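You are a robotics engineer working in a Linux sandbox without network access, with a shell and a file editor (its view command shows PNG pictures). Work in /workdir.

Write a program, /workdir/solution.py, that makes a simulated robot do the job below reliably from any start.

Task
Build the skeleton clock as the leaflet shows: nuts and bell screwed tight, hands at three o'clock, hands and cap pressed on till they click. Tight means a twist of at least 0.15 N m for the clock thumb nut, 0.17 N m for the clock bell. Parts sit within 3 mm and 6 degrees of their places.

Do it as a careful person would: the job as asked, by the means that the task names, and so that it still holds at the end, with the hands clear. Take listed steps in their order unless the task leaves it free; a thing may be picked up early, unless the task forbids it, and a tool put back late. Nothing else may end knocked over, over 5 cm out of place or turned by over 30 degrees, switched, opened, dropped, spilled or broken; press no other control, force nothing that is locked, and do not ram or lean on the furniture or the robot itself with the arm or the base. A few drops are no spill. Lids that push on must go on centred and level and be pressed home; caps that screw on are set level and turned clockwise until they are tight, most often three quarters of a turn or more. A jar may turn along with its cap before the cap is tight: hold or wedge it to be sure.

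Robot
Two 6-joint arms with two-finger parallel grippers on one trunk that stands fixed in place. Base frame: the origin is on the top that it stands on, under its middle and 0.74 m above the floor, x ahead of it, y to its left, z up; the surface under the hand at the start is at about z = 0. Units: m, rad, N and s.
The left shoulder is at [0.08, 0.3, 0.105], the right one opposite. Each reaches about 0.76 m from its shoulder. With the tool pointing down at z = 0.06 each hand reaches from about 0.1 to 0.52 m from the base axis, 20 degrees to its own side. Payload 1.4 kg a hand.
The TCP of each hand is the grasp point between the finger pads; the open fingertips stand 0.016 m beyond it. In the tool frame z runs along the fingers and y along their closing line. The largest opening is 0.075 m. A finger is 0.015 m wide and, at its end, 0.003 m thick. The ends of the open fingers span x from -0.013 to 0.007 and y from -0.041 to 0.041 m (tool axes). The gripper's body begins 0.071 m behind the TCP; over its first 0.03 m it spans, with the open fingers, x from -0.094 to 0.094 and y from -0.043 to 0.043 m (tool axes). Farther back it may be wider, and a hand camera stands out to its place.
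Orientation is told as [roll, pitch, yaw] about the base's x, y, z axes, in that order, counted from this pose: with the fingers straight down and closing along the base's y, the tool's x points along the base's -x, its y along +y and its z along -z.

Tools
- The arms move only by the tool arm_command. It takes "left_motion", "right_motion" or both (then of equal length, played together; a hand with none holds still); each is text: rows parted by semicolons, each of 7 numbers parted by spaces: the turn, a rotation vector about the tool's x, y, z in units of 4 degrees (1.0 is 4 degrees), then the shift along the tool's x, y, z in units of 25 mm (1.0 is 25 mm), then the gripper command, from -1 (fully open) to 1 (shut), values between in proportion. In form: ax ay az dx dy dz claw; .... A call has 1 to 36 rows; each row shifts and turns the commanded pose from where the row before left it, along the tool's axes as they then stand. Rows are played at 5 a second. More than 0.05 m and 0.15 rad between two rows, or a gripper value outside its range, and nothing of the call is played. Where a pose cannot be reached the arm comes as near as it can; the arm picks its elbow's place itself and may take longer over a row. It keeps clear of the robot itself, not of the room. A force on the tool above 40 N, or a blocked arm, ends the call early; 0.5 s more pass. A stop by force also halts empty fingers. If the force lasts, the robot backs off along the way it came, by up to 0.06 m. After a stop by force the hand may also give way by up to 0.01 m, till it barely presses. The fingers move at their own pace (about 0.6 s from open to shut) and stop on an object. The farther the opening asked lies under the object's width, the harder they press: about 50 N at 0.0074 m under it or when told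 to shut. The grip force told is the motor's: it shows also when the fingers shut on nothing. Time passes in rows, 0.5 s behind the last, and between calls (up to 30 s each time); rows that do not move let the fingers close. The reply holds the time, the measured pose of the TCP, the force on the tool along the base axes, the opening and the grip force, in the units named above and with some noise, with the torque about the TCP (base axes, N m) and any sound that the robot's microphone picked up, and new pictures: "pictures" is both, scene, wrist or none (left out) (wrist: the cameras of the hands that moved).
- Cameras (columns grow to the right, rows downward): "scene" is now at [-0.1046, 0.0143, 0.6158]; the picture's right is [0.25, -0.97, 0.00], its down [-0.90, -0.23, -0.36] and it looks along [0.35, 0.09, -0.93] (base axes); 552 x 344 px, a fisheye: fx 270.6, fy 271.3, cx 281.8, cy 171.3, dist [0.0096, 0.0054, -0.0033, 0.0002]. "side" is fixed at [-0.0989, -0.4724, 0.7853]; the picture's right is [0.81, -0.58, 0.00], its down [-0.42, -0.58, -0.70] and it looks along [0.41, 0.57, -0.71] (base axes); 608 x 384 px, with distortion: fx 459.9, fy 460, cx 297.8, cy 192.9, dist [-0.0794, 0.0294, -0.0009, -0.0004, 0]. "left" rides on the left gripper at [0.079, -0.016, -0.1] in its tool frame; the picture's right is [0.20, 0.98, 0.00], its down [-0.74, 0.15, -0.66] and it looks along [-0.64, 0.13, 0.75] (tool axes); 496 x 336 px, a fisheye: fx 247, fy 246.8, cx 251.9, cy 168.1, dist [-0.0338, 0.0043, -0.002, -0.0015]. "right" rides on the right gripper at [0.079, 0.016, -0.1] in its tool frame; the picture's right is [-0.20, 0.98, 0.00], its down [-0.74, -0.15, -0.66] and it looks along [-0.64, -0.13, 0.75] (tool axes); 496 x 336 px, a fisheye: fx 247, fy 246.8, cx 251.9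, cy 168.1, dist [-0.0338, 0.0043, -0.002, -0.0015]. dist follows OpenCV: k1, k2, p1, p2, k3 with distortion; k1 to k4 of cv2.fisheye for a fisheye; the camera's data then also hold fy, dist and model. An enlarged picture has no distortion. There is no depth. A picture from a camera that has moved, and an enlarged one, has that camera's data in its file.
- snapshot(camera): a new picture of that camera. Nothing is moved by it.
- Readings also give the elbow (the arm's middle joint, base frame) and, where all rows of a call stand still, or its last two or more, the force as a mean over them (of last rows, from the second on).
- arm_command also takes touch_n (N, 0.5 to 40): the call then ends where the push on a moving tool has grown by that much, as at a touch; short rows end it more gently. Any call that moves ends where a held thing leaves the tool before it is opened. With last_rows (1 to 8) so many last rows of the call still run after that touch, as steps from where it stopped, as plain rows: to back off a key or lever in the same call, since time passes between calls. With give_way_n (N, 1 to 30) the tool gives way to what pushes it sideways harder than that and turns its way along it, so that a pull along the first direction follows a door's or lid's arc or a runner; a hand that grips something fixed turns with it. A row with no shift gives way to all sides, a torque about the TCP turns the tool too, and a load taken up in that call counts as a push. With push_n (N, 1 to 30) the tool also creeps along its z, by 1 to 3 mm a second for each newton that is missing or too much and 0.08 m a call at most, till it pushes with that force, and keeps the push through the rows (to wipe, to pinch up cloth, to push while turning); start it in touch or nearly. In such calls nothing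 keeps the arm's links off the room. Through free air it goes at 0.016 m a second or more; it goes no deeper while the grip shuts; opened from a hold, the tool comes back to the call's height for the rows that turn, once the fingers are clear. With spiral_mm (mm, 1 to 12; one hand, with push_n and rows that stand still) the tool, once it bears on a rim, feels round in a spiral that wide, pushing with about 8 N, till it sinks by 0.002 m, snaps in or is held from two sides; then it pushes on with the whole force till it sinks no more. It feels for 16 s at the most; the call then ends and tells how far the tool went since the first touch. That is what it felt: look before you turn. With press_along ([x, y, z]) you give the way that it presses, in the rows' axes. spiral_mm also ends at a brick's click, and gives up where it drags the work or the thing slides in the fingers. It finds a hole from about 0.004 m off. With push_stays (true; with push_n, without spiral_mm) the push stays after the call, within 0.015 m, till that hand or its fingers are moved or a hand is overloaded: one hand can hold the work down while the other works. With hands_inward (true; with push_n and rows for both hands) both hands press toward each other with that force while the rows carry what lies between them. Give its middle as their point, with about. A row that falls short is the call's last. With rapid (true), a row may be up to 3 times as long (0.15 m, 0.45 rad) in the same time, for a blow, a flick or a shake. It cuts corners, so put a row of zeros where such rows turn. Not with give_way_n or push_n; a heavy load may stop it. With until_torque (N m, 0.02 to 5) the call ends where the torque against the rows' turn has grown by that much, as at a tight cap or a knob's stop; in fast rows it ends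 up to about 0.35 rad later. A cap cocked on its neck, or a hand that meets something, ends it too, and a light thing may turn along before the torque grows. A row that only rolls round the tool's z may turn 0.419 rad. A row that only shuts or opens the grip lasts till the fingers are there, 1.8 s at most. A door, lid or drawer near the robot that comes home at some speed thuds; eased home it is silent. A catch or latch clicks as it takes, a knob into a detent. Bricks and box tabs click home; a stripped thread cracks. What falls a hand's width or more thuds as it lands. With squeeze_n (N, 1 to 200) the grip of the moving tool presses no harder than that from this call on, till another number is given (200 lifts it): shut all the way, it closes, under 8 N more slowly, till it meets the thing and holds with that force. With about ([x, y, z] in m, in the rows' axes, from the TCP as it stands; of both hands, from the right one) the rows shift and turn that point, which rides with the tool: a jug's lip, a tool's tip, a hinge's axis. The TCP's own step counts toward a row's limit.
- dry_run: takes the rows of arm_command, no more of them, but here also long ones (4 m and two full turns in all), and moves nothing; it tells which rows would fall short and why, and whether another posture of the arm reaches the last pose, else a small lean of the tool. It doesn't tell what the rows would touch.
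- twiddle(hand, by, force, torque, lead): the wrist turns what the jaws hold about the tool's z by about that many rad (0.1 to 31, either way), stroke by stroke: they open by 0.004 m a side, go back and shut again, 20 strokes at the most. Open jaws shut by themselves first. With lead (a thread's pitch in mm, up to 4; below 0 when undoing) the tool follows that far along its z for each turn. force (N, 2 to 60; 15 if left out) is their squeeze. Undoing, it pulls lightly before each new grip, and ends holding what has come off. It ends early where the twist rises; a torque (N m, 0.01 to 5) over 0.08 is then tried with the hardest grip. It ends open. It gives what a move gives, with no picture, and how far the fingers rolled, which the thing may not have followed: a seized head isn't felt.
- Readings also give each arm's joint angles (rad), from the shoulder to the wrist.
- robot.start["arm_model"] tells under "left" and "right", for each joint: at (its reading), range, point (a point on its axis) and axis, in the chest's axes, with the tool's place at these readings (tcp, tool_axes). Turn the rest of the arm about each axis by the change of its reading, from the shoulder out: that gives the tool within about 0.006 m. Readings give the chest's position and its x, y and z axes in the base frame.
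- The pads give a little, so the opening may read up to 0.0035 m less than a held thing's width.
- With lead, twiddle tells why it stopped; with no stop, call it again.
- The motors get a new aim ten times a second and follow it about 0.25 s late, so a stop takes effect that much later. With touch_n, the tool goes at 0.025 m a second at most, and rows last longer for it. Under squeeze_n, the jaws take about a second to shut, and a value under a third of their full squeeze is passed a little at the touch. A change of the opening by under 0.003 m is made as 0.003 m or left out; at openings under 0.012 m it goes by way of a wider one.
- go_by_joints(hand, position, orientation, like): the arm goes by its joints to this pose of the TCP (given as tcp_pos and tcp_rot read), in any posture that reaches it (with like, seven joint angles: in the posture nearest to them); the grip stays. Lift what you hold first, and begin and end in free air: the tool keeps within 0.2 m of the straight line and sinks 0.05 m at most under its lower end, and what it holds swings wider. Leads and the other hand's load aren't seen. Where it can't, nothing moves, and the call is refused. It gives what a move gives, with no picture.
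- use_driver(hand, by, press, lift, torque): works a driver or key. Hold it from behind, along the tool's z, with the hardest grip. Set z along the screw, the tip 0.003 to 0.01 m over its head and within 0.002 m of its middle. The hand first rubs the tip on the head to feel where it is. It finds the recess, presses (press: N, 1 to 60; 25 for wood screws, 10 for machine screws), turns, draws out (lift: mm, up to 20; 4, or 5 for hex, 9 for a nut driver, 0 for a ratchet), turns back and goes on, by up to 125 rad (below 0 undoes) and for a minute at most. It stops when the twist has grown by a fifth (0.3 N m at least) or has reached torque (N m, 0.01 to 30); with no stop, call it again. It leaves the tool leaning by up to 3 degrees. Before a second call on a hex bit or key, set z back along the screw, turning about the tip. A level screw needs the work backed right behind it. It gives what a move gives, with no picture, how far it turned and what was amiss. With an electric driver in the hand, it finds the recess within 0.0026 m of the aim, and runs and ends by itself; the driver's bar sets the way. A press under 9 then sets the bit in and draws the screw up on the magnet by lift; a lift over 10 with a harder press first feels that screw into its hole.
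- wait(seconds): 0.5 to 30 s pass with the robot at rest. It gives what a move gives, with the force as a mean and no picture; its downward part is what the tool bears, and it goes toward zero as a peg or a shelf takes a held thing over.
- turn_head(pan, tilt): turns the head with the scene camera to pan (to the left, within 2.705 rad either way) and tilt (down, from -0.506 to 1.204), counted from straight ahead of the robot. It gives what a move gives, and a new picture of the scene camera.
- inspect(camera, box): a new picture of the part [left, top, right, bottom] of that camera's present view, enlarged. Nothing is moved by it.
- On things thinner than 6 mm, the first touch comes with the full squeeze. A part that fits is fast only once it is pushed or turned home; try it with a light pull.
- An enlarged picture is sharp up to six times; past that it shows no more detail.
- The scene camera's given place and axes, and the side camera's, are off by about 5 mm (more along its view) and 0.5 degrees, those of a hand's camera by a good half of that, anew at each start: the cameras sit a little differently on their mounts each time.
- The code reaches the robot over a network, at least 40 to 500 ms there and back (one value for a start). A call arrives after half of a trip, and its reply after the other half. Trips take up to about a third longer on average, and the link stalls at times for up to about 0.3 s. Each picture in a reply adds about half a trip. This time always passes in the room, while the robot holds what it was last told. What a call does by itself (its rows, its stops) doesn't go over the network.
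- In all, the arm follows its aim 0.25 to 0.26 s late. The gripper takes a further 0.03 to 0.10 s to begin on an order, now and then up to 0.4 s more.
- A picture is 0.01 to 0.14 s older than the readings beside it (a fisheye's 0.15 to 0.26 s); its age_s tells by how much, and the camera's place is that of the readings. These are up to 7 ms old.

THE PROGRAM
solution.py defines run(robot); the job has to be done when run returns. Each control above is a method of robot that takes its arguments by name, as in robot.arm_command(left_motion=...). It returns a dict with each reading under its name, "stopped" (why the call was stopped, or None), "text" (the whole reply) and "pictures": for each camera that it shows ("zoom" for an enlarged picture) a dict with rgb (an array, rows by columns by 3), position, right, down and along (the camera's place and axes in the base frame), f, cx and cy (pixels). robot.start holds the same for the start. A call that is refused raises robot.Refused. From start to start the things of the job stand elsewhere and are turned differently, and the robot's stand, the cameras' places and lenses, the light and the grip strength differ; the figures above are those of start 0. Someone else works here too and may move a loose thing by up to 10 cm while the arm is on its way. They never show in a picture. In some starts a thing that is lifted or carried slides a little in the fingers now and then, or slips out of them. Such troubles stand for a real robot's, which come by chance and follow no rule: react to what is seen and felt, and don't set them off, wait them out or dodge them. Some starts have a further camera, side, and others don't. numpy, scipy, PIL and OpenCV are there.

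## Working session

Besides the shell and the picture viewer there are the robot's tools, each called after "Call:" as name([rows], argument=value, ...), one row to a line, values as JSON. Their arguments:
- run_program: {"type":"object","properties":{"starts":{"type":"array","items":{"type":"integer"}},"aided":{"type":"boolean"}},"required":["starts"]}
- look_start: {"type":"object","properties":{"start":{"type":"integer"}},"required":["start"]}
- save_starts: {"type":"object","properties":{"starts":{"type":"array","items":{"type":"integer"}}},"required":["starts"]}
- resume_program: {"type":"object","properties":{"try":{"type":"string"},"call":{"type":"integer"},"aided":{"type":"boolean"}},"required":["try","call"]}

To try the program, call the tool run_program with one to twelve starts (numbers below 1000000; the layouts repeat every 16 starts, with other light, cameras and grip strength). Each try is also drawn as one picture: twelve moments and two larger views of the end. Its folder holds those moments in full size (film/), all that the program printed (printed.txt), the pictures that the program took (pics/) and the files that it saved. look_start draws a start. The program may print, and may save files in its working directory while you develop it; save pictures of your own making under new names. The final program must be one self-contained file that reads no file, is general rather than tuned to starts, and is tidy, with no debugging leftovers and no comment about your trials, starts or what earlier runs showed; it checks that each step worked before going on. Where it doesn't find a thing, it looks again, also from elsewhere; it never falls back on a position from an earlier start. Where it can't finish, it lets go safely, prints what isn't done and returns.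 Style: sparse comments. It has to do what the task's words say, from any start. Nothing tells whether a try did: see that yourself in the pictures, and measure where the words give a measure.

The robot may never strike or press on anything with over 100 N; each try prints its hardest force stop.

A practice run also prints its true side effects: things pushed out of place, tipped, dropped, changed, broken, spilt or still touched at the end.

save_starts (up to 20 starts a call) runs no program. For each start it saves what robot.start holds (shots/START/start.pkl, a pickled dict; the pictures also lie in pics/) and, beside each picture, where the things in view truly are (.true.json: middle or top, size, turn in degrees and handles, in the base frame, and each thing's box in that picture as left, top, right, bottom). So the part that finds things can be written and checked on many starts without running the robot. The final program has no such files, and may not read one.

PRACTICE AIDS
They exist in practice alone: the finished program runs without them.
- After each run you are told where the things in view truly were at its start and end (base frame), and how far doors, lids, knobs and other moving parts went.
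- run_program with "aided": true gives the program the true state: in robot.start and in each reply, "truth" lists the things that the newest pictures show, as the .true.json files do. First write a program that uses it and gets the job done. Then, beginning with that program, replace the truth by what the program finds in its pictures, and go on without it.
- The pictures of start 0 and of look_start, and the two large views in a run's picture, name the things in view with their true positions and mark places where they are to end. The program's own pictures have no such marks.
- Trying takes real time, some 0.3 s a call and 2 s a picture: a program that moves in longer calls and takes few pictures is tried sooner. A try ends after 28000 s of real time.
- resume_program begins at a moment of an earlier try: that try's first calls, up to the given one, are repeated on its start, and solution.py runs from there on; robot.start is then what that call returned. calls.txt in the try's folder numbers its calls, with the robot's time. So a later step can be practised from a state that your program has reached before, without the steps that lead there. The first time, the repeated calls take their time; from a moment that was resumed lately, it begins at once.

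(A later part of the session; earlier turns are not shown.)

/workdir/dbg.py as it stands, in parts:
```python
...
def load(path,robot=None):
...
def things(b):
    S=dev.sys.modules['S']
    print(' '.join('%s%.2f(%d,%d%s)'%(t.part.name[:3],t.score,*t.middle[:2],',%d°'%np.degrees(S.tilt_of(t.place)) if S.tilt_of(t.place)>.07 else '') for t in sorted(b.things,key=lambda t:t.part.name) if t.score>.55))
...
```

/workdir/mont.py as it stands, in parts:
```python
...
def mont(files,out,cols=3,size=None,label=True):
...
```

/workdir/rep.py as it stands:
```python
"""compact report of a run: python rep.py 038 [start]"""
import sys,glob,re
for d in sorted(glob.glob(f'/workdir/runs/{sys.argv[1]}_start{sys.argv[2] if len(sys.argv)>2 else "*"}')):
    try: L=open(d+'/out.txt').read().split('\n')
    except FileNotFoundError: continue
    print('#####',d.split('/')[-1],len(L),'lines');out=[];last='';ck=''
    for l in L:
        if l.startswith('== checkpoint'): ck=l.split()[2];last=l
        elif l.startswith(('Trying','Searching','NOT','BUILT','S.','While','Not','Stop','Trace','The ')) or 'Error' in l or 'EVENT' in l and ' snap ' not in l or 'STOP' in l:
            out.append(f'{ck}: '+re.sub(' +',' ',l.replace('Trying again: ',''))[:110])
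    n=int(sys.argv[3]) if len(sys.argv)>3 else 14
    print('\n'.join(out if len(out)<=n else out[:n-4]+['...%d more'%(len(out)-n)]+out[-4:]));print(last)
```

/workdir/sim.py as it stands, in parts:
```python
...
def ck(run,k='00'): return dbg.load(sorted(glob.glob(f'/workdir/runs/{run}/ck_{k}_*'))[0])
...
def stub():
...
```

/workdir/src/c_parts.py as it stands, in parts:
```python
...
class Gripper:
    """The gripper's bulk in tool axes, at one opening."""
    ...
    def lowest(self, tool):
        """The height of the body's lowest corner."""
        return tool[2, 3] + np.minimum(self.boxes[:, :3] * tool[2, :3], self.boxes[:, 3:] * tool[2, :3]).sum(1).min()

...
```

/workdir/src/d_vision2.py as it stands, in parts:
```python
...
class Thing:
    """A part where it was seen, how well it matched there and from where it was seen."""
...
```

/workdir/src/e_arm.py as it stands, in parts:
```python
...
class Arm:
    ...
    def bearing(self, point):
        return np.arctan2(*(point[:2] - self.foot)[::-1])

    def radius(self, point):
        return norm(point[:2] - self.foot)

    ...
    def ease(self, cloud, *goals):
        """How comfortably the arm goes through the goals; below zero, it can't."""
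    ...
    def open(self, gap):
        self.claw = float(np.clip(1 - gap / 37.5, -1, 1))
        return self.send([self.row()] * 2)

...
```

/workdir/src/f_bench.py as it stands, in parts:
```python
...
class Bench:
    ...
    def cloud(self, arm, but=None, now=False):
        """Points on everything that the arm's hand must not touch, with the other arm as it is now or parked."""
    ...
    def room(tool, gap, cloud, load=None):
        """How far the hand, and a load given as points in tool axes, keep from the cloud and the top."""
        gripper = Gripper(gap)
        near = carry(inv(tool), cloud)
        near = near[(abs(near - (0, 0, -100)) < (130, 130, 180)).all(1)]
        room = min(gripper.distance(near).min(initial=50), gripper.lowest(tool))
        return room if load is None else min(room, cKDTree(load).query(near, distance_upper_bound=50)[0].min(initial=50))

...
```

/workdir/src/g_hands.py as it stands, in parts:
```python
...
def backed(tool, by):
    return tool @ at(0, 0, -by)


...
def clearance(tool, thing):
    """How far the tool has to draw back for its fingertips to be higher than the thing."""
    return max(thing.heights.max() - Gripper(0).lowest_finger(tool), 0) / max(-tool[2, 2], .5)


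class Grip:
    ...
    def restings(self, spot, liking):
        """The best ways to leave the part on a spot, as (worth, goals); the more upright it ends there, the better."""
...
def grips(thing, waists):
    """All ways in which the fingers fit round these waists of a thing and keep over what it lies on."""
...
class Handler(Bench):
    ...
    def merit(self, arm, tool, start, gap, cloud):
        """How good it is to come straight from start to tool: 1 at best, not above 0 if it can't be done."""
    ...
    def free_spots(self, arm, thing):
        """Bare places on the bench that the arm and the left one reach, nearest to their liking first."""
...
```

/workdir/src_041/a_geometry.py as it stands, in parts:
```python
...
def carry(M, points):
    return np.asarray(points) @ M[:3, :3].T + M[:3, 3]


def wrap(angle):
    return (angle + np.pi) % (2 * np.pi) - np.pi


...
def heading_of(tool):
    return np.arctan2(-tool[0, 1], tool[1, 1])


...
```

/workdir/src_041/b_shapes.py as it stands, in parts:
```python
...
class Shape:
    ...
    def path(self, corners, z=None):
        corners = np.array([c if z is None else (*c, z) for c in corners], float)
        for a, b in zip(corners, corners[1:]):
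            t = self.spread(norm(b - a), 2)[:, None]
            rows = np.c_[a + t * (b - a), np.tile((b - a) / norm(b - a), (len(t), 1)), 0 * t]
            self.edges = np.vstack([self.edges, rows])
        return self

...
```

```bash
cd /workdir && python rep.py 043 '*' 30; ls runs/043_start72 | grep -v jpg | head -40; cat harness.py | head -60; cat ex.py
```

```text
##### 043_start72 1440 lines
08: the pillar is not where it was.
08: Searching for the pillar.
08: something is in the way by the pillar.
08: something is in the way by the pillar.
08: the pillar does not come within reach.
08: the pillar does not come within reach.
08: the pillar does not come within reach.
08: the pillar does not come within reach.
08: the pillar does not come within reach.
08: the pillar does not come within reach.
08: the pillar does not come within reach.
08: the pillar does not come within reach.
08: the pillar does not come within reach.
08: the pillar does not come within reach.
08: the pillar does not come within reach.
08: the pillar does not come within reach.
08: the pillar does not come within reach.
08: the pillar does not come within reach.
08: the pillar does not come within reach.
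08: the pillar does not come within reach.
08: the pillar does not come within reach.
08: Traceback (most recent call last):
08: S.Lost: the pillar does not get into its place
== checkpoint 08 444 t=738 cpu=147
##### 043_start73 957 lines
00:  EVENT 182 thud stopped in row 5 (left hand): the held thing left the tool; the commanded pose i [193. 473. 17
00:  STOP (0, 0, None) 20.2 q [-0.85 -0.1 1.73 1.49 1.46 -0.83] elbow 57.0 tip [200. 487. 155.] goal [ 0.86 0.09 1
00: stopped in row 5 (left hand): the held thing left the tool; the commanded pose is now the measured one.
02: the copper wheel has turned in the fingers.
02: the copper wheel has turned in the fingers.
02: the copper wheel has turned in the fingers.
02: the copper wheel has turned in the fingers.
02:  EVENT 364 None stopped in row 5 (left hand): the held thing left the tool; the commanded pose i [191. 74. 124
02:  STOP (75, 130, None) -0.7 q [0.98 0.05 1.76 1.39 1.73 1.31] elbow 57.0 tip [195. 60. 110.] goal [ 0.6 0.29 1.
02: stopped in row 5 (left hand): the held thing left the tool; the commanded pose is now the measured one.
09: the front plate has slipped from the fingers.
09: Searching for the front plate.
09: Searching for the front plate.
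09: Searching for the front plate.
09: Searching for the front plate.
09: Searching for the front plate.
09: Searching for the front plate.
09: Traceback (most recent call last):
09: S.Lost: the front plate is not to be found
== checkpoint 09 661 t=1392 cpu=217
##### 043_start74 1106 lines
09: the front plate does not go onto its pin.
14:  EVENT 1285 None stopped in row 12 (left hand): the force on the tool passed its limit at 40 N (t [412. 229. 8
14:  STOP (75, 130, None) -2.3 q [0.15 0.42 1.45 1.23 1.66 0.81] elbow 57.0 tip [418. 227. 72.] goal [0.15 0.43 1.
14: stopped in row 12 (left hand): the force on the tool passed its limit at 40 N (the readings are from after the
14:  EVENT 1299 None stopped in row 4 (left hand): the force on the tool passed its limit at 48 N (th [413. 232. 8
14:  EVENT 1300 None stopped in row 4 (left hand): the force on the tool passed its limit at 60 N (th [413. 232. 8
14: the fingers missed the bell.
14:  EVENT 1318 None stopped in row 4 (left hand): the force on the tool passed its limit at 53 N (th [412. 234. 8
14:  EVENT 1319 None stopped in row 4 (left hand): the force on the tool passed its limit at 58 N (th [412. 233. 8
14: the fingers missed the bell.
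14: NOT FAST
18:  STOP (150, 150, 200) -0.9 q [ 1.66 0.76 0.81 1.33 1.5 -0.67] elbow 57.0 tip [ 47. -173. 99.] goal [ 1.66 0.81
18: a pose is out of reach.
18:  STOP (75, 75, None) -5.1 q [ 1.66 0.76 0.81 1.33 1.5 -0.67] elbow 57.0 tip [ 47. -173. 98.] goal [ 1.63 0.76 
18: a pose is out of reach.
18: the cap is not where it was.
18: there is no clear way.
18:  STOP (0, 0, None) 43.0 q [1.65 0.8 0.72 1.48 1.75 1.37] elbow 57.0 tip [ 29. -175. 103.] goal [1.65 0.88 0.83
18: a pose is out of reach.
18: there is no clear way.
18:  STOP (75, 130, None) -0.4 q [1.65 0.8 0.71 1.48 1.75 1.35] elbow 57.0 tip [ 29. -174. 102.] goal [ 1.7 0.84 0
18: a pose is out of reach.
18: there is no clear way.
18: there is no clear way.
19: BUILT
== checkpoint 19 1638 t=3444 cpu=312
##### 043_start75 1143 lines
02: the copper wheel is not where it was.
02:  EVENT 265 None stopped in row 4 (left hand): the held thing left the tool; the commanded pose i [324. 378. 18
02:  STOP (135, 135, 300) -3.0 q [-0.37 0.12 1.46 1.48 1.54 0.37] elbow 57.0 tip [324. 378. 165.] goal [ 1.22 -0.4
02: stopped in row 4 (left hand): the held thing left the tool; the commanded pose is now the measured one.
02: the copper wheel has turned in the fingers.
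02:  EVENT 312 None stopped in row 5 (left hand): the held thing left the tool; the commanded pose i [160. 6. 75.]
02: the copper wheel has slipped from the fingers.
08: something is in the way by the pillar.
09: the fingers missed the front plate.
09: there is no way to take the front plate.
13: the thumb nut does not go onto its pin.
14:  EVENT 1358 None stopped in row 5 (left hand): the force on the tool passed its limit at 48 N (th [409. 131. 8
14:  EVENT 1359 None stopped in row 4 (left hand): the force on the tool passed its limit at 48 N (th [409. 130. 8
14: the fingers missed the bell.
14:  EVENT 1377 None stopped in row 5 (left hand): the force on the tool passed its limit at 50 N (th [412. 135. 8
14:  EVENT 1378 None stopped in row 5 (left hand): the force on the tool passed its limit at 52 N (th [412. 135. 8
14: the fingers missed the bell.
14:  EVENT 1394 None stopped in row 11 (left hand): the force on the tool passed its limit at 40 N (t [412. 137. 8
14:  STOP (75, 130, None) -2.3 q [0.37 0.53 1.29 1.3 1.64 0.99] elbow 57.0 tip [414. 142. 70.] goal [0.37 0.54 1.3
14: stopped in row 11 (left hand): the force on the tool passed its limit at 40 N (the readings are from after the
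14: NOT FAST
15:  EVENT 1415 None stopped in row 5 (right hand): the held thing left the tool; the commanded pose [ 375. -155. 
15:  STOP (75, 75, None) -4.9 q [0.42 0.17 1.71 0.98 1.66 0.49] elbow 57.0 tip [ 381. -161. 84.] goal [1.42 0.17 1
15: stopped in row 5 (right hand): the held thing left the tool; the commanded pose is now the measured one.
19: BUILT
== checkpoint 19 1736 t=3505 cpu=416
calls.txt
ck_00_167.pkl
ck_01_203.pkl
ck_02_250.pkl
ck_03_281.pkl
ck_04_321.pkl
ck_05_352.pkl
ck_06_378.pkl
ck_07_410.pkl
ck_08_444.pkl
film
film.png
fits.pkl
out.txt
pics
printed.txt
solution.py
import dev,pickle,numpy as np,cv2,time,os
class Rec:
    """wraps the robot: counts calls, prints sounds, stops and (aided) true changes"""
    def __init__(s,robot,verbose=True): s._r=robot;s.start=robot.start;s.Refused=robot.Refused;s.n=0;s.verbose=verbose;s.T=[];s.track(robot.start)
    def track(s,r):
        hands=[1000*np.array(r[k+'_tcp_pos']) for k in('left','right') if r.get(k+'_grasp_force',0)>5] if 'left_tcp_pos' in r else getattr(s,'hands',[])
        s.hands=hands;now=[t for t in r.get('truth') or [] if 'centre' in t]
        for t in now: t['c']=1000*np.array(t['centre'])
        fresh=[]
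        for t in now:
            o=[o for o in s.T if o['name']==t['name'] and np.linalg.norm(o['c']-t['c'])<3.5 and abs(o.get('tilt',0)-t.get('tilt',0))<6]
            if not o: fresh.append(t)
        for t in fresh:
            if any(np.linalg.norm(h-t['c'])<55 for h in hands): continue
            same=[o for o in s.T if o['name']==t['name']]
            if len(same)>=(4 if 'pillar' in t['name'] or 'nut' in t['name'] else 1): print('   TRUE',s.n,t['name'][-12:],t['c'].round().astype(int),'tilt',t.get('tilt'),'yaw',t.get('yaw'))
            s.T.append(t)
    def __getattr__(s,k):
        if k.startswith('_'): raise AttributeError(k)
        f=getattr(s._r,k)
        def g(**a):
            r=f(**a);s.n+=1
            if k!='dry_run': s.track(r)
            st=r.get('stopped') or ''
            if r.get('heard') or 'left the tool' in st or 'passed its limit' in st or 'blocked' in st:
                h='left' if 'left_motion' in a else 'right'
                print('   EVENT',s.n,r.get('heard'),st[:80],(1000*np.array(r.get(h+'_tcp_pos',[0]))).round())
            return r
        return g
LOG=[]
def keep(tag,pic,**k):
    LOG.append(dict(tag=tag,shot=pic.shot,camera=pic.camera,**k))
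def patch(S):
    o=S.Picture.__init__
    def init(s,shot,*a,**k): o(s,shot,*a,**k);s.shot=shot
    S.Picture.__init__=init
def save(): pickle.dump(LOG,open('log.pkl','wb'))
"""montage of logged fits: ex.py out run:call[:name] ..."""
import sys,pickle,dev,cv2,numpy as np,mont
S=dev.load();P={p.name:p for p in S.LOOSE+[S.PLATE]}
def pic(e):
    p=S.Picture(dict(rgb=cv2.imdecode(e['png'],1),f=e['f'],cx=e['cx'],cy=e['cy']),e['camera'],[(S.Gripper(e['gap']),e['tool'])] if e['tool'] is not None else []);p.grey=e['grey'];return p
def ents(a):
    r,n,*k=a.split(':');return [e for e in pickle.load(open(f'runs/{r}/fits.pkl','rb')) if e['n']==int(n) and (not k or e['name']==k[0])]
if __name__=='__main__':
    ims=[]
    for a in sys.argv[3:]:
        for e in ents(a):
            p=pic(e);part=P.get(e['part'])
            im=dev.draw(p,[(part.shape if part else S.base_shape(),e['pose'])],gamma=.75)
            if part and part.reach<30:
                c=p.pixels(S.carry(S.inv(p.camera)@e['pose'],[0,0,part.height/2])).astype(int);h=int((part.reach+12)*p.f/np.linalg.norm(e['pose'][:3,3]-p.camera[:3,3]))
                c=c.clip(h,p.size-h);im=im[max(c[1]-h,0):c[1]+h,max(c[0]-h,0):c[0]+h]
            ims.append(im)
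    mont.mont(ims,sys.argv[1],int(sys.argv[2]),260)
```

```bash
cd /workdir && awk '/checkpoint 08/{f=1} f' runs/043_start72/out.txt | cut -c1-190 | head -90
```

```text
== checkpoint 08 444 t=738 cpu=147
plan pillar [ 153. -225.   30.] 0.77 tilt 1 merit 0.0
   bare [100.   5.   0.] 709 0.004
pick right pillar [ 153. -225.   30.] tilt 1 waist 0 lean -0.20 merit 0.73
   0452_locate pillar 0.43/200 [-8.7 0.6 3.0 -2.1 -4.5 -0.0] tilt5
   0460_examine pillar 0.36/0 [9.6 10.5 -9.2 14.9 -6.8 -28.4] tilt32
   0460_examine pillar 0.36/0 [9.6 10.5 -9.2 14.9 -6.8 -28.4] tilt32
   0460_examine pillar 0.36/0 [9.6 10.5 -9.2 14.9 -6.8 -28.4] tilt32
Trying again: the pillar is not where it was.
Searching for the pillar.
   no go: there is no clear way
   no go: there is no clear way
   0543_examine pillar 0.74/0 [0.1 1.1 -0.8 4.2 1.7 0.2] tilt91
   0543_examine pillar 0.74/0 [0.1 1.1 -0.8 4.2 1.7 0.2] tilt91
   0543_examine pillar 0.74/0 [0.1 1.1 -0.8 4.2 1.7 0.2] tilt91
plan pillar [173. 378.   9.] 0.74 tilt 91 merit 0.0
   bare [145.  20.   0.] 709 0.0
pick left pillar [173. 378.   9.] tilt 91 waist 0 lean -0.48 merit 0.79
   0548_locate pillar 0.67/265 [0.9 -0.2 -0.1 0.5 -0.1 0.0] tilt91
   0550_locate pillar 0.67/262 [0.4 0.1 -0.1 -0.3 0.2 0.0] tilt91
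   554 blocked tip [188.1 379.3 10.9] lag [-0.0 0.0 0.0] F [5.5 1.3 6.6] M [-0.09 -0.16 0.09] gap 30.5 stopped in row 4 (left hand): the force 
Trying again: something is in the way by the pillar.
plan pillar [173. 379.   9.] 0.74 tilt 91 merit 0.0
   bare [145.  20.   0.] 709 0.0
pick left pillar [173. 379.   9.] tilt 91 waist 1 lean -0.60 merit 0.68
   0561_locate pillar 0.65/260 [-0.8 -0.5 0.4 -0.6 0.2 0.0] tilt90
   0563_locate pillar 0.72/262 [-0.1 0.3 0.0 -0.1 -0.2 0.0] tilt90
   566 blocked tip [151.3 378.0 9.3] lag [0.0 0.0 0.0] F [1.4 -3.3 11.3] M [0.03 -0.01 -0.07] gap 30.8 stopped in row 3 (left hand): the force 
Trying again: something is in the way by the pillar.
plan pillar [173. 378.   9.] 0.74 tilt 90 merit 0.0
   bare [145.  20.   0.] 709 0.0
pick left pillar [173. 378.   9.] tilt 90 waist 0 lean 0.10 merit 0.90
   0574_locate pillar 0.78/340 [-1.7 -1.6 0.1 0.1 -0.1 0.0] tilt90
   0578_locate pillar 0.73/339 [-0.3 0.6 0.0 0.2 0.0 -0.0] tilt90
   0583_locate pillar 0.69/339 [0.4 -0.0 0.2 0.1 -0.1 0.0] tilt90
   584 shut tip [192.1 375.0 6.1] lag [-1.2 -0.5 0.4] F [-1.7 -1.0 4.5] M [0.05 -0.08 -0.09] gap 16.2 
   0586_hold pillar 0.72/285 [-0.1 -1.2 -0.3 -0.0 -0.5 -0.0] tilt90
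put [126.   9.   9.] tilt 90 lean 0.10 merit 0.12
   0588_hold pillar 0.75/286 [-0.0 0.1 0.1 0.1 -0.2 -0.0] tilt90
   590 set down tip [160.7 31.1 9.3] lag [0.0 0.0 0.0] F [1.3 -3.4 2.5] M [0.09 -0.01 -0.02] gap 15.7 stopped in row 2 (left hand): the force 
   TRUE 591 clock pillar [139  26   8] tilt 90 yaw -60.0
   0598_examine pillar 0.75/0 [1.2 -1.0 44.5 -180.0 0.0 -0.1] tilt90
   0598_examine pillar 0.75/0 [1.2 -1.0 44.5 -180.0 0.0 -0.1] tilt90
   0598_examine pillar 0.75/0 [1.2 -1.0 44.5 -180.0 0.0 -0.1] tilt90
plan pillar [144.  23.   9.] 0.75 tilt 90 merit 0.0
pick left pillar [144.  23.   9.] tilt 90 waist 0 lean 0.10 merit 0.90
   0602_locate pillar 0.73/306 [-0.3 -0.1 -0.8 -0.2 -0.3 0.0] tilt90
   0605_locate pillar 0.82/302 [0.3 -0.7 0.4 0.2 -0.0 0.0] tilt90
   0610_locate pillar 0.84/302 [-0.2 0.1 0.7 0.1 0.2 -0.0] tilt90
   612 shut tip [127.7 13.6 4.4] lag [1.1 -0.9 0.1] F [-1.2 3.8 0.6] M [-0.02 0.04 0.01] gap 15.7 
   0614_hold pillar 0.83/164 [0.1 -0.6 0.4 -0.1 0.1 -0.0] tilt90
put [151.  -1.   9.] tilt 90 lean 0.11 merit 0.15
   0617_hold pillar 0.76/164 [-0.9 -0.1 -0.3 0.2 0.1 -0.0] tilt90
   619 set down tip [140.7 40.6 4.3] lag [0.0 0.0 0.0] F [0.4 -2.2 0.4] M [0.06 0.04 0.01] gap 15.7 stopped in row 3 (left hand): the force 
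   0627_examine pillar 0.77/0 [1.1 -0.1 -0.3 0.4 -0.9 -163.9] tilt90
   0627_examine pillar 0.77/0 [1.1 -0.1 -0.3 0.4 -0.9 -163.9] tilt90
   0627_examine pillar 0.77/0 [1.1 -0.1 -0.3 0.4 -0.9 -163.9] tilt90
plan pillar [146.  24.  10.] 0.77 tilt 90 merit 0.0
pick left pillar [146.  24.  10.] tilt 90 waist 0 lean 0.10 merit 1.00
   0630_locate pillar 0.63/307 [1.0 -0.6 -0.8 0.4 -0.3 -0.0] tilt91
   0634_locate pillar 0.76/304 [-0.6 1.0 0.3 -0.2 0.2 0.0] tilt90
   0640_locate pillar 0.85/302 [0.5 0.1 0.3 -0.1 0.1 0.0] tilt90
   641 shut tip [141.0 41.7 4.7] lag [-1.3 -0.7 0.1] F [0.9 -3.0 0.3] M [0.09 0.00 0.03] gap 15.7 
   0643_hold pillar 0.76/163 [1.0 -0.8 -0.4 -0.0 -0.2 -0.0] tilt91
put [151.  -1.   9.] tilt 90 lean 0.09 merit 0.15
   0645_hold pillar 0.78/163 [0.8 -0.0 -0.4 -0.3 -0.1 -0.0] tilt90
   647 set down tip [139.2 40.9 4.7] lag [-0.0 0.0 0.0] F [-0.3 -0.5 -0.1] M [0.04 0.05 0.02] gap 15.7 stopped in row 3 (left hand): the force 
   0655_examine pillar 0.78/0 [-0.2 0.4 -0.4 -0.0 0.7 -180.0] tilt90
   0655_examine pillar 0.78/0 [-0.2 0.4 -0.4 -0.0 0.7 -180.0] tilt90
   0655_examine pillar 0.78/0 [-0.2 0.4 -0.4 -0.0 0.7 -180.0] tilt90
plan pillar [144.  22.  10.] 0.78 tilt 90 merit 0.0
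pick left pillar [144.  22.  10.] tilt 90 waist 0 lean 0.10 merit 1.00
   0658_locate pillar 0.61/305 [-1.1 0.6 -0.9 -0.8 0.3 -0.0] tilt91
   0662_locate pillar 0.81/304 [0.4 -1.0 0.3 0.2 -0.2 -0.0] tilt90
   0665_locate pillar 0.84/302 [0.3 0.5 0.3 0.2 -0.2 0.0] tilt90
   667 shut tip [139.4 40.5 4.1] lag [-0.9 -0.4 0.7] F [-1.2 4.6 0.8] M [-0.12 -0.06 -0.04] gap 15.7 
   0669_hold pillar 0.82/163 [-1.0 0.1 -0.6 -0.0 0.7 -0.0] tilt90
put [151.  -1.   9.] tilt 90 lean 0.10 merit 0.15
   0671_hold pillar 0.75/162 [-1.0 0.1 -0.3 0.2 0.1 -0.0] tilt90
   673 set down tip [139.3 39.5 4.4] lag [-0.0 0.0 0.0] F [-0.3 3.1 -1.6] M [0.00 -0.01 0.02] gap 15.7 stopped in row 3 (left hand): the force 
   0681_examine pillar 0.77/0 [0.4 0.1 -0.5 -0.5 0.0 -0.0] tilt90
   0681_examine pillar 0.77/0 [0.4 0.1 -0.5 -0.5 0.0 -0.0] tilt90
   0681_examine pillar 0.77/0 [0.4 0.1 -0.5 -0.5 0.0 -0.0] tilt90
plan pillar [145.  21.   9.] 0.77 tilt 90 merit 0.0
pick left pillar [145.  21.   9.] tilt 90 waist 0 lean 0.10 merit 1.00
   0684_locate pillar 0.60/305 [0.2 0.2 -0.8 -0.5 -0.0 0.0] tilt91
   0688_locate pillar 0.77/304 [-1.2 -0.8 0.5 0.3 0.1 -0.0] tilt90
   0692_locate pillar 0.85/302 [-0.5 0.2 0.3 0.1 0.0 -0.0] tilt90
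   694 shut tip [138.9 38.9 4.0] lag [-0.6 2.1 -0.4] F [1.8 -5.7 0.9] M [0.04 0.10 -0.06] gap 15.7 
   0696_hold pillar 0.78/165 [0.1 -0.3 -0.5 -0.3 -0.8 0.0] tilt91
```

```bash
cd /workdir && cat sim.py; cat dev.py | head -70; grep -n "TRUE\|checkpoint 00" runs/043_start72/out.txt | head -20; grep -n -B1 "checkpoint 00" runs/043_start72/out.txt | cut -c1-600; python ex.py v/a.png 4 043_start72:452 043_start72:550 043_start72:563 043_start72:598
```

```text
"""offline planning with a stub robot"""
import dev,dbg,glob,numpy as np,time
S=dev.load();S.st=S.dbg=lambda *a,**k:None
def follow(self,*legs,**k):
    path=[q for leg in legs for q in leg]
    if path: self.q=path[-1];self.reading=self.aim=self.chain(self.q)[0]
S.Arm.follow=follow;S.Arm.allows=lambda self,path:min(map(self.elbow_room,path))>0;S.Arm.look=lambda self,*a:self.tool@self.eye
def ck(run,k='00'): return dbg.load(sorted(glob.glob(f'/workdir/runs/{run}/ck_{k}_*'))[0])
import io,contextlib,sys
def stub():
    A,B=S.Arm,S.Builder
    A.send=lambda self,*a,**k:None
    def op(self,gap): self.gap=gap;self.claw=1-gap/37.5
    A.open=op
    def shut(self,*a): self.gap=self.want-1
    A.shut=shut
    pick=B.pick
    def pk(self,arm,thing,grip): arm.want=grip.waist.width;return pick(self,arm,thing,grip)
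    B.pick=pk
    B.locate=lambda *a:True;B.check_hold=lambda *a:None;B.is_bare=lambda *a:True
    def examine(self,thing,arm=None):
        if thing in self.things and S.tilt_of(thing.place)<.5: thing.place=thing.part.standing(S.level(thing.place))
        return thing
    B.examine=examine
    B.gauge=lambda self,arm,part,seat,rise:(self.base@seat,S.inv(self.base@seat)@arm.tool@self.hold)
    def seated(self,arm,part,seat,rise):
        n=len(list(self.viewpoints(arm,(self.base@seat)[:3,3])))
        if n<2: print('FEW VIEWS',n)
        return S.Thing(part,self.base@seat),seat
    B.seated=seated
    def screw(self,arm,thing):
        for w in thing.part.waists:
            h=self.sweep(arm,w,thing.place[:3,3]);print('sweep',len(h))
            arm.open(w.width+13);self.go(arm,S.at(*thing.place[:3,3]+20*S.UP)@w.grasp(h[1],.1))
        return True
    B.screw=screw
    press=B.press
    def pr(self,arm,thing): press(self,arm,thing);return True
    B.press=pr
def play(run,fix=None,k='00'):
    b=ck(run,k);line=[]
    if fix: fix(b)
    for i,step in enumerate(S.steps()):
        if i<len(b.fixed): continue
        out=io.StringIO();t=time.time()
        with contextlib.redirect_stdout(out):
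            try: b.fit(*step)
            except Exception as e: print('FAIL',repr(e));b.clock.add(step[0].shape,step[1],edges=True);b.fixed.append(S.Thing(step[0],b.base@step[1]))
        w=[]
        for l in out.getvalue().split('\n'):
            p=l.split()
            if l.startswith('pick'): w.append('%s%s/%s'%(p[1][0].upper(),p[p.index('lean')+1],p[-1]))
            elif l.startswith('put'): w.append('put'+('' if p[p.index('tilt')+1]=='0' else p[p.index('tilt')+1]))
            elif l.startswith('sweep'): w.append('sw'+p[1])
            elif l.startswith(('Trying','FAIL','FEW')) and l[:50] not in w: w.append(l[:50])
        line.append(step[0].name[:3]+':'+' '.join(w[:8]).replace('0.','.'))
    return run+' '+' | '.join(line)
if __name__=='__main__':
    stub();S.Builder.search=lambda *a:False
    from multiprocessing import Pool
    for l in Pool(4).map(play,sys.argv[1:]): print(l)
import sys,glob,pickle,types,numpy as np,cv2
np.set_printoptions(precision=2,suppress=True,linewidth=200)
def source(): return ''.join(open(f).read() for f in sorted(glob.glob('/workdir/src/*.py')))
def load(text=None):
    m=types.ModuleType('S');sys.modules['S']=m;exec(compile(text or source(),'S','exec'),m.__dict__);return m
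def shotpose(S,p): return S.axes_pose(np.array(p['position'])*1000,p['right'],p['down'],p['along'])
def draw(pic,items,k=1,gamma=1):
    im=(255*(np.clip(pic.image,0,255)/255)**gamma).astype(np.uint8)
    if k!=1: im=cv2.resize(im,None,fx=k,fy=k,interpolation=cv2.INTER_CUBIC)
    for it in items:
        sh,M=it[:2];u=(pic.edges_of(sh,M,*it[2:3])[1]+.5)*k-.5
        for q in u: cv2.circle(im,(int(q[0]*16),int(q[1]*16)),12,(0,255,0),-1,cv2.LINE_AA,4)
    return im
def bundle(S,make,par,free,pics,Ms,doubt,reaches=(1,.6,.3,.1,0),guesses=None):
    """refine shape parameters (numeric derivative through nearest model points)"""
    par=dict(par);Ms=list(Ms);G=list(guesses or Ms)
    for reach in reaches:
      for rep in range(2):
        sh=make(par);n=len(free);N=n+6*len(pics);H=np.eye(N)*1e-2;g=np.zeros(N);sc=[]
        shs=[make({**par,k:par[k]+1e-4}) for k in free]
        for i,(p,M) in enumerate(zip(pics,Ms)):
            p=p[0] if isinstance(p,list) else p
            f=S.Fit.match(p,sh,M,reach,())
            if not f: continue
            sl,mi,cl,sk=S.Fit.misses(M,*f);w=cl/(1+(mi/sk)**2)**2/sk**2;sc.append(np.mean(cl*np.exp(-(mi/sk)**2)))
            Jm=np.zeros((len(mi),N));Jm[:,n+6*i:n+6*i+6]=sl
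            from scipy.spatial import cKDTree
            for j,s2 in enumerate(shs):
                P2=s2.outline(S.carry(S.inv(M),p.camera[:3,3]))[:,:3];d,ix=cKDTree(P2).query(f[1])
                Jm[:,j]=np.where(d<.01,((P2[ix]-f[1])*sl[:,:3]).sum(1)/1e-4,0)
            H+=Jm.T*w@Jm;g+=Jm.T@(w*mi);pr=np.array(doubt,float)**-2;s=slice(n+6*i,n+6*i+6)
            H[s,s]+=np.diag(pr);g[s]-=pr*S.twist(S.inv(G[i])@M)
        x=np.linalg.solve(H,g)
        for j,k in enumerate(free): par[k]+=x[j]
        Ms=[M@S.pose(x[n+6*i:][:3],x[n+6*i+3:][:3]) for i,M in enumerate(Ms)]
    sd=np.sqrt(np.diag(np.linalg.inv(H)))
    print({k:(round(float(par[k]),2),round(float(sd[j]),2)) for j,k in enumerate(free)},np.array(sc))
    return par,Ms
20:== checkpoint 00 167 t=303 cpu=116
51:   TRUE 200 pring barrel [252 130  33] tilt 0 yaw -60.0
98:   TRUE 247  brass wheel [295 130  42] tilt 0 yaw -10.0
126:   TRUE 278 copper wheel [322 103  44] tilt 0 yaw -39.0
166:   TRUE 318 escape wheel [344 130  46] tilt 0 yaw 82.0
197:   TRUE 349 blue anchor [368 130  46] tilt 0 yaw -90.0
219:   TRUE 375 clock pillar [380  75  47] tilt 0 yaw -144.0
247:   TRUE 407 clock pillar [380 185  47] tilt 0 yaw 54.0
275:   TRUE 441 clock pillar [230  75  47] tilt 0 yaw 65.0
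318:   TRUE 591 clock pillar [139  26   8] tilt 90 yaw -60.0
19-anc0.67(182,189) bar0.81(100,499) bel0.68(530,454) bra0.92(414,350) cap0.88(260,-224) cop0.87(419,263) dia0.93(404,-211,7°) esc0.91(256,281) fro0.74(396,-54) hou0.85(182,-130) min0.93(317,-200) pil0.80(566,376) pil0.75(177,527) pil0.73(504,341) pil0.77(153,-225) thu0.89(173,-92) thu0.86(270,-43) thu0.79(206,-3)
20:== checkpoint 00 167 t=303 cpu=116
```

View /workdir/v/a.png

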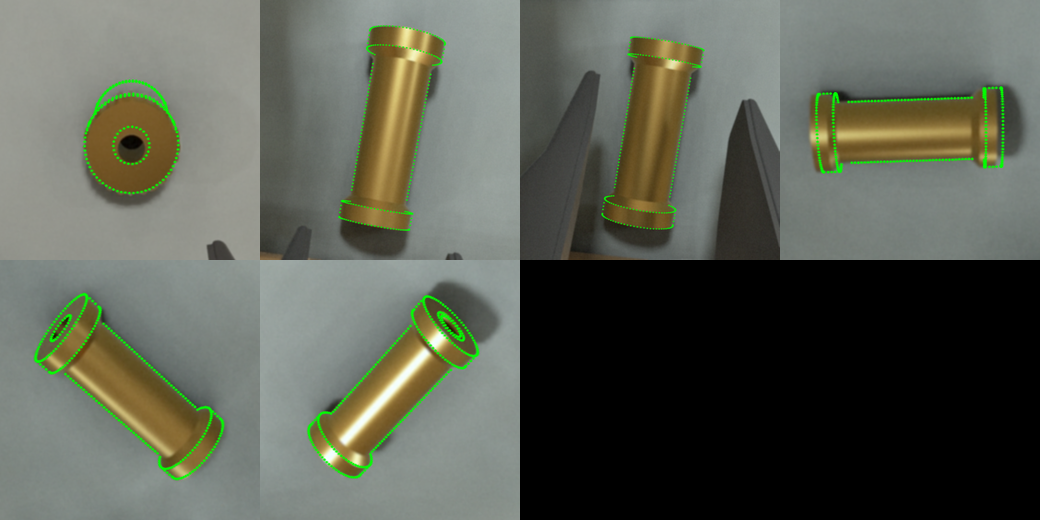

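View /workdir/runs/043_start72/film.png

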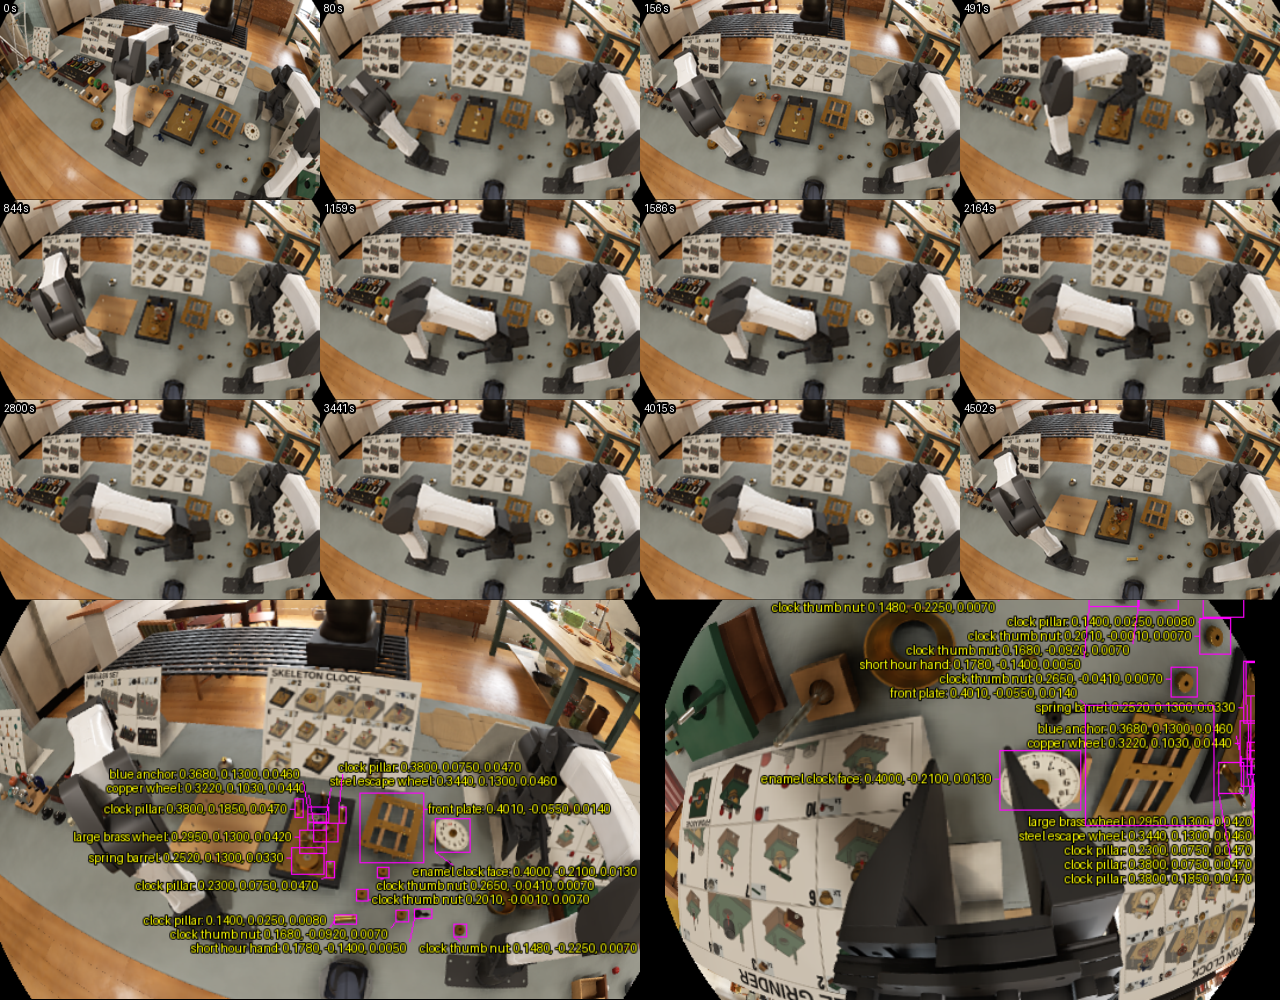

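```bash
cd /workdir && cat > t1.py <<'E'
import sim,pickle,numpy as np,time
S=sim.S;sim.stub()
b=sim.ck('043_start72','08')
E=[e for e in pickle.load(open('runs/043_start72/fits.pkl','rb')) if e['n']==598][0]
b.things=[t for t in b.things if t.part is not S.PILLAR]
th=S.Thing(S.PILLAR,E['pose']);b.things.append(th)
print(th.middle,th.place[:3,2],b.left.bearing(th.middle),b.left.radius(th.middle))
arm=b.left;cloud=b.cloud(arm,th)
ways=S.grips(th,th.part.waists)
for g in ways:
    tool=th.place@g.grasp
    m=b.merit(arm,tool,S.backed(tool,S.clearance(tool,th)+12),g.waist.width+12,cloud)
    r=g.restings(np.zeros(3),lambda g:1)
    print(th.part.waists.index(g.waist),'head %.2f lean %.2f'%(S.wrap(S.heading_of(tool)-arm.bearing(tool[:3,3])),-np.arcsin(tool[2,0])),'w %.2f m %.2f'%(g.worth,m),'ease %.2f room %.1f low %.0f'%(arm.ease(cloud,tool),b.room(tool,30,cloud),S.Gripper(30).lowest(tool)),['%.2f'%o[0] for o in r][:3])
print([s.round() for s in S.islice(b.free_spots(arm,th),8)])
E
python t1.py
python - <<'E'
import sys;sys.path.insert(0,'/workdir')
import pickle,ex,mont,numpy as np
S=ex.S;ims=[]
for r in ('042_start64','042_start65','042_start67','042_start70'):
    L=[e for e in pickle.load(open(f'/workdir/runs/{r}/fits.pkl','rb')) if e['name']=='tile']
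    import sim
    b=sim.ck(r);c=S.carry(b.base,(40,240,0))
    L.sort(key=lambda e:np.linalg.norm(e['spot'][:2]-c[:2]))
    for e in L[:2]: ims.append(ex.pic(e).image.clip(0,255).astype(np.uint8))
mont.mont(ims,'/workdir/v/a.png',4,330)
E
```

```text
[143.79  23.34   9.03] [-0.87 -0.5   0.  ] -1.3017066576784004 286.54271707430553
0 head 1.89 lean 0.10 w 1.00 m 0.90 ease 1.00 room 25.6 low 82 ['0.15', '0.14', '0.14']
0 head 1.89 lean 0.18 w 0.98 m 0.72 ease 0.83 room 30.9 low 80 ['0.15', '0.14', '0.13']
0 head 1.90 lean 0.25 w 0.97 m 0.55 ease 0.67 room 28.1 low 79 ['0.14', '0.13', '0.13']
0 head 1.90 lean 0.32 w 0.96 m 0.38 ease 0.50 room 20.2 low 75 ['0.14', '0.13', '0.13']
0 head 1.88 lean -0.05 w 0.97 m 0.92 ease 1.00 room 12.7 low 78 ['0.14', '0.13', '0.13']
0 head 1.90 lean 0.40 w 0.94 m -1.00 ease 0.31 room 11.5 low 65 ['0.63', '0.13', '0.13']
0 head 1.87 lean -0.20 w 0.94 m 0.23 ease 1.00 room 1.2 low 63 ['0.13', '0.13', '0.12']
0 head 1.91 lean 0.55 w 0.91 m -1.00 ease -1.00 room -3.6 low 45 ['0.67', '0.63', '0.13']
0 head 1.86 lean -0.35 w 0.91 m -1.00 ease 1.00 room -11.3 low 46 ['0.13', '0.12', '0.11']
0 head 1.91 lean 0.70 w 0.88 m -1.00 ease -1.00 room -16.2 low 23 ['0.71', '0.67', '0.64']
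0 head 1.86 lean -0.48 w 0.88 m -1.00 ease 1.00 room -18.8 low 30 ['0.12', '0.11', '0.11']
0 head 1.85 lean -0.60 w 0.86 m -1.00 ease 0.78 room -26.8 low 16 ['0.11', '0.11', '0.10']
0 head 1.92 lean 0.85 w 0.84 m -1.00 ease -1.00 room -15.7 low 2 ['0.70', '0.67', '0.63']
0 head 1.92 lean 1.00 w 0.80 m -1.00 ease -1.00 room -19.0 low -19 ['0.70', '0.66', '0.63']
0 head 1.89 lean 0.10 w 0.81 m 0.35 ease 0.38 room 28.1 low 68 ['0.12', '0.11', '0.11']
0 head 1.90 lean 0.17 w 0.77 m 0.18 ease 0.32 room 24.9 low 67 ['0.12', '0.11', '0.10']
0 head 1.89 lean -0.05 w 0.79 m 0.90 ease 0.97 room 12.8 low 64 ['0.12', '0.11', '0.11']
0 head 1.88 lean -0.19 w 0.73 m 0.40 ease 1.00 room 2.1 low 49 ['0.10', '0.10', '0.09']
0 head -1.27 lean 0.10 w 0.81 m 0.70 ease 0.73 room 21.1 low 68 ['0.12', '0.11', '0.11']
0 head -1.27 lean 0.17 w 0.77 m 0.69 ease 1.00 room 12.8 low 67 ['0.12', '0.11', '0.10']
0 head -1.26 lean -0.05 w 0.79 m 0.17 ease 0.18 room 24.7 low 64 ['0.12', '0.11', '0.11']
0 head -1.25 lean -0.19 w 0.73 m -1.00 ease -0.34 room 11.4 low 49 ['0.10', '0.10', '0.09']
0 head -1.26 lean 0.10 w 1.00 m 0.29 ease 0.31 room 18.1 low 82 ['0.15', '0.14', '0.14']
0 head -1.27 lean 0.18 w 0.98 m 0.58 ease 0.61 room 9.2 low 80 ['0.15', '0.14', '0.13']
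0 head -1.27 lean 0.25 w 0.97 m 0.38 ease 0.88 room 2.0 low 79 ['0.14', '0.13', '0.13']
0 head -1.27 lean 0.32 w 0.96 m -1.00 ease 1.00 room -4.7 low 75 ['0.14', '0.13', '0.13']
0 head -1.25 lean -0.05 w 0.97 m -1.00 ease -0.26 room 12.0 low 78 ['0.14', '0.13', '0.13']
0 head -1.28 lean 0.40 w 0.94 m -1.00 ease 1.00 room -11.6 low 65 ['0.13', '0.13', '0.12']
0 head -1.25 lean -0.20 w 0.94 m -1.00 ease -0.78 room -7.6 low 63 ['0.13', '0.13', '0.12']
0 head -1.29 lean 0.55 w 0.91 m -1.00 ease 1.00 room -11.5 low 45 ['0.13', '0.12', '0.11']
0 head -1.24 lean -0.35 w 0.91 m -1.00 ease -1.18 room -12.4 low 46 ['0.13', '0.12', '0.11']
0 head -1.29 lean 0.70 w 0.88 m -1.00 ease 0.77 room -16.5 low 23 ['0.12', '0.11', '0.11']
0 head -1.24 lean -0.48 w 0.88 m -1.00 ease -1.47 room -14.0 low 30 ['0.67', '0.64', '0.12']
0 head -1.23 lean -0.60 w 0.86 m -1.00 ease -1.80 room -13.9 low 16 ['0.71', '0.67', '0.64']
0 head -1.30 lean 0.85 w 0.84 m -1.00 ease 0.51 room -16.9 low 2 ['0.11', '0.10', '0.10']
0 head -1.30 lean 1.00 w 0.80 m -1.00 ease 0.26 room -19.0 low -19 ['0.10', '0.09', '0.09']
0 head -1.26 lean 0.10 w 0.81 m -1.00 ease -0.00 room 16.1 low 68 ['0.12', '0.11', '0.11']
0 head -1.26 lean 0.17 w 0.77 m 0.30 ease 0.32 room 13.7 low 67 ['0.12', '0.11', '0.10']
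0 head -1.25 lean -0.05 w 0.79 m -1.00 ease -0.56 room -4.1 low 64 ['0.12', '0.11', '0.11']
0 head -1.24 lean -0.19 w 0.73 m -1.00 ease -1.01 room -12.5 low 49 ['0.10', '0.10', '0.09']
0 head 1.89 lean 0.10 w 0.81 m 0.63 ease 1.00 room 24.8 low 68 ['0.12', '0.11', '0.11']
0 head 1.89 lean 0.17 w 0.77 m 0.53 ease 0.90 room 26.8 low 67 ['0.12', '0.11', '0.10']
0 head 1.88 lean -0.05 w 0.79 m 0.79 ease 1.00 room 12.6 low 64 ['0.12', '0.11', '0.11']
0 head 1.87 lean -0.19 w 0.73 m 0.36 ease 1.00 room 1.9 low 49 ['0.10', '0.10', '0.09']
1 head 1.76 lean 0.10 w 0.80 m 0.93 ease 1.00 room 6.7 low 79 ['0.12', '0.11', '0.11']
1 head 1.77 lean 0.18 w 0.77 m 0.93 ease 1.00 room 10.5 low 78 ['0.11', '0.11', '0.10']
1 head 1.77 lean 0.25 w 0.74 m 0.93 ease 1.00 room 21.4 low 77 ['0.11', '0.10', '0.10']
1 head 1.77 lean 0.32 w 0.72 m 0.77 ease 0.94 room 18.9 low 74 ['0.10', '0.10', '0.09']
1 head 1.76 lean -0.05 w 0.78 m -1.00 ease 1.00 room -6.3 low 75 ['0.11', '0.11', '0.10']
1 head 1.77 lean 0.40 w 0.70 m 0.56 ease 0.74 room 10.6 low 64 ['0.47', '0.10', '0.09']
1 head 1.75 lean -0.20 w 0.73 m -1.00 ease 1.00 room -11.6 low 60 ['0.10', '0.10', '0.10']
1 head 1.78 lean 0.55 w 0.66 m -1.00 ease 0.35 room -4.3 low 44 ['0.49', '0.46', '0.09']
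1 head 1.75 lean -0.35 w 0.69 m -1.00 ease 1.00 room -14.0 low 44 ['0.10', '0.09', '0.09']
1 head 1.78 lean 0.70 w 0.63 m -1.00 ease -1.00 room -16.9 low 23 ['0.51', '0.48', '0.46']
1 head 1.75 lean -0.48 w 0.66 m -1.00 ease 1.00 room -13.9 low 29 ['0.09', '0.08', '0.08']
1 head 1.74 lean -0.60 w 0.64 m -1.00 ease 0.63 room -15.9 low 15 ['0.08', '0.08', '0.07']
1 head 1.78 lean 0.85 w 0.60 m -1.00 ease -1.00 room -15.6 low 2 ['0.51', '0.48', '0.46']
1 head 1.79 lean 1.00 w 0.59 m -1.00 ease -1.00 room -19.0 low -19 ['0.51', '0.48', '0.46']
1 head -1.38 lean 0.10 w 0.80 m 0.94 ease 1.00 room 18.7 low 79 ['0.12', '0.11', '0.11']
1 head -1.39 lean 0.18 w 0.77 m 0.94 ease 1.00 room 13.1 low 78 ['0.11', '0.11', '0.10']
1 head -1.39 lean 0.25 w 0.74 m 0.94 ease 1.00 room 8.6 low 77 ['0.11', '0.10', '0.10']
1 head -1.39 lean 0.32 w 0.72 m 0.94 ease 1.00 room 5.5 low 74 ['0.10', '0.10', '0.09']
1 head -1.38 lean -0.05 w 0.78 m 0.87 ease 0.92 room 20.4 low 75 ['0.11', '0.11', '0.10']
1 head -1.39 lean 0.40 w 0.70 m 0.94 ease 1.00 room 9.8 low 64 ['0.10', '0.09', '0.09']
1 head -1.37 lean -0.20 w 0.73 m 0.53 ease 0.56 room 2.8 low 60 ['0.10', '0.10', '0.09']
1 head -1.40 lean 0.55 w 0.66 m -1.00 ease 1.00 room 0.2 low 44 ['0.09', '0.09', '0.08']
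1 head -1.37 lean -0.35 w 0.69 m -1.00 ease 0.25 room -4.6 low 44 ['0.10', '0.09', '0.09']
1 head -1.40 lean 0.70 w 0.63 m -1.00 ease 0.78 room -15.6 low 23 ['0.08', '0.08', '0.08']
1 head -1.37 lean -0.48 w 0.66 m -1.00 ease -0.11 room -13.4 low 29 ['0.50', '0.48', '0.09']
1 head -1.36 lean -0.60 w 0.64 m -1.00 ease -0.52 room -12.6 low 15 ['0.53', '0.50', '0.47']
1 head -1.40 lean 0.85 w 0.60 m -1.00 ease 0.53 room -16.6 low 2 ['0.08', '0.07', '0.07']
1 head -1.41 lean 1.00 w 0.59 m -1.00 ease -1.00 room -19.0 low -19 ['0.07', '0.07', '0.07']
[array([145.,  20.,   0.]), array([115.,  20.,   0.]), array([160.,  50.,   0.]), array([100., -10.,   0.]), array([130., -10.,   0.]), array([130.,  50.,   0.]), array([100.,  50.,   0.]), array([160.,  80.,   0.])]Traceback (most recent call last):
  File "<stdin>", line 10, in <module>
  File "/workdir/mont.py", line 7, in mont
    w=max(i.size[0] for i in ims);h=max(i.size[1] for i in ims)
ValueError: max() iterable argument is empty
```

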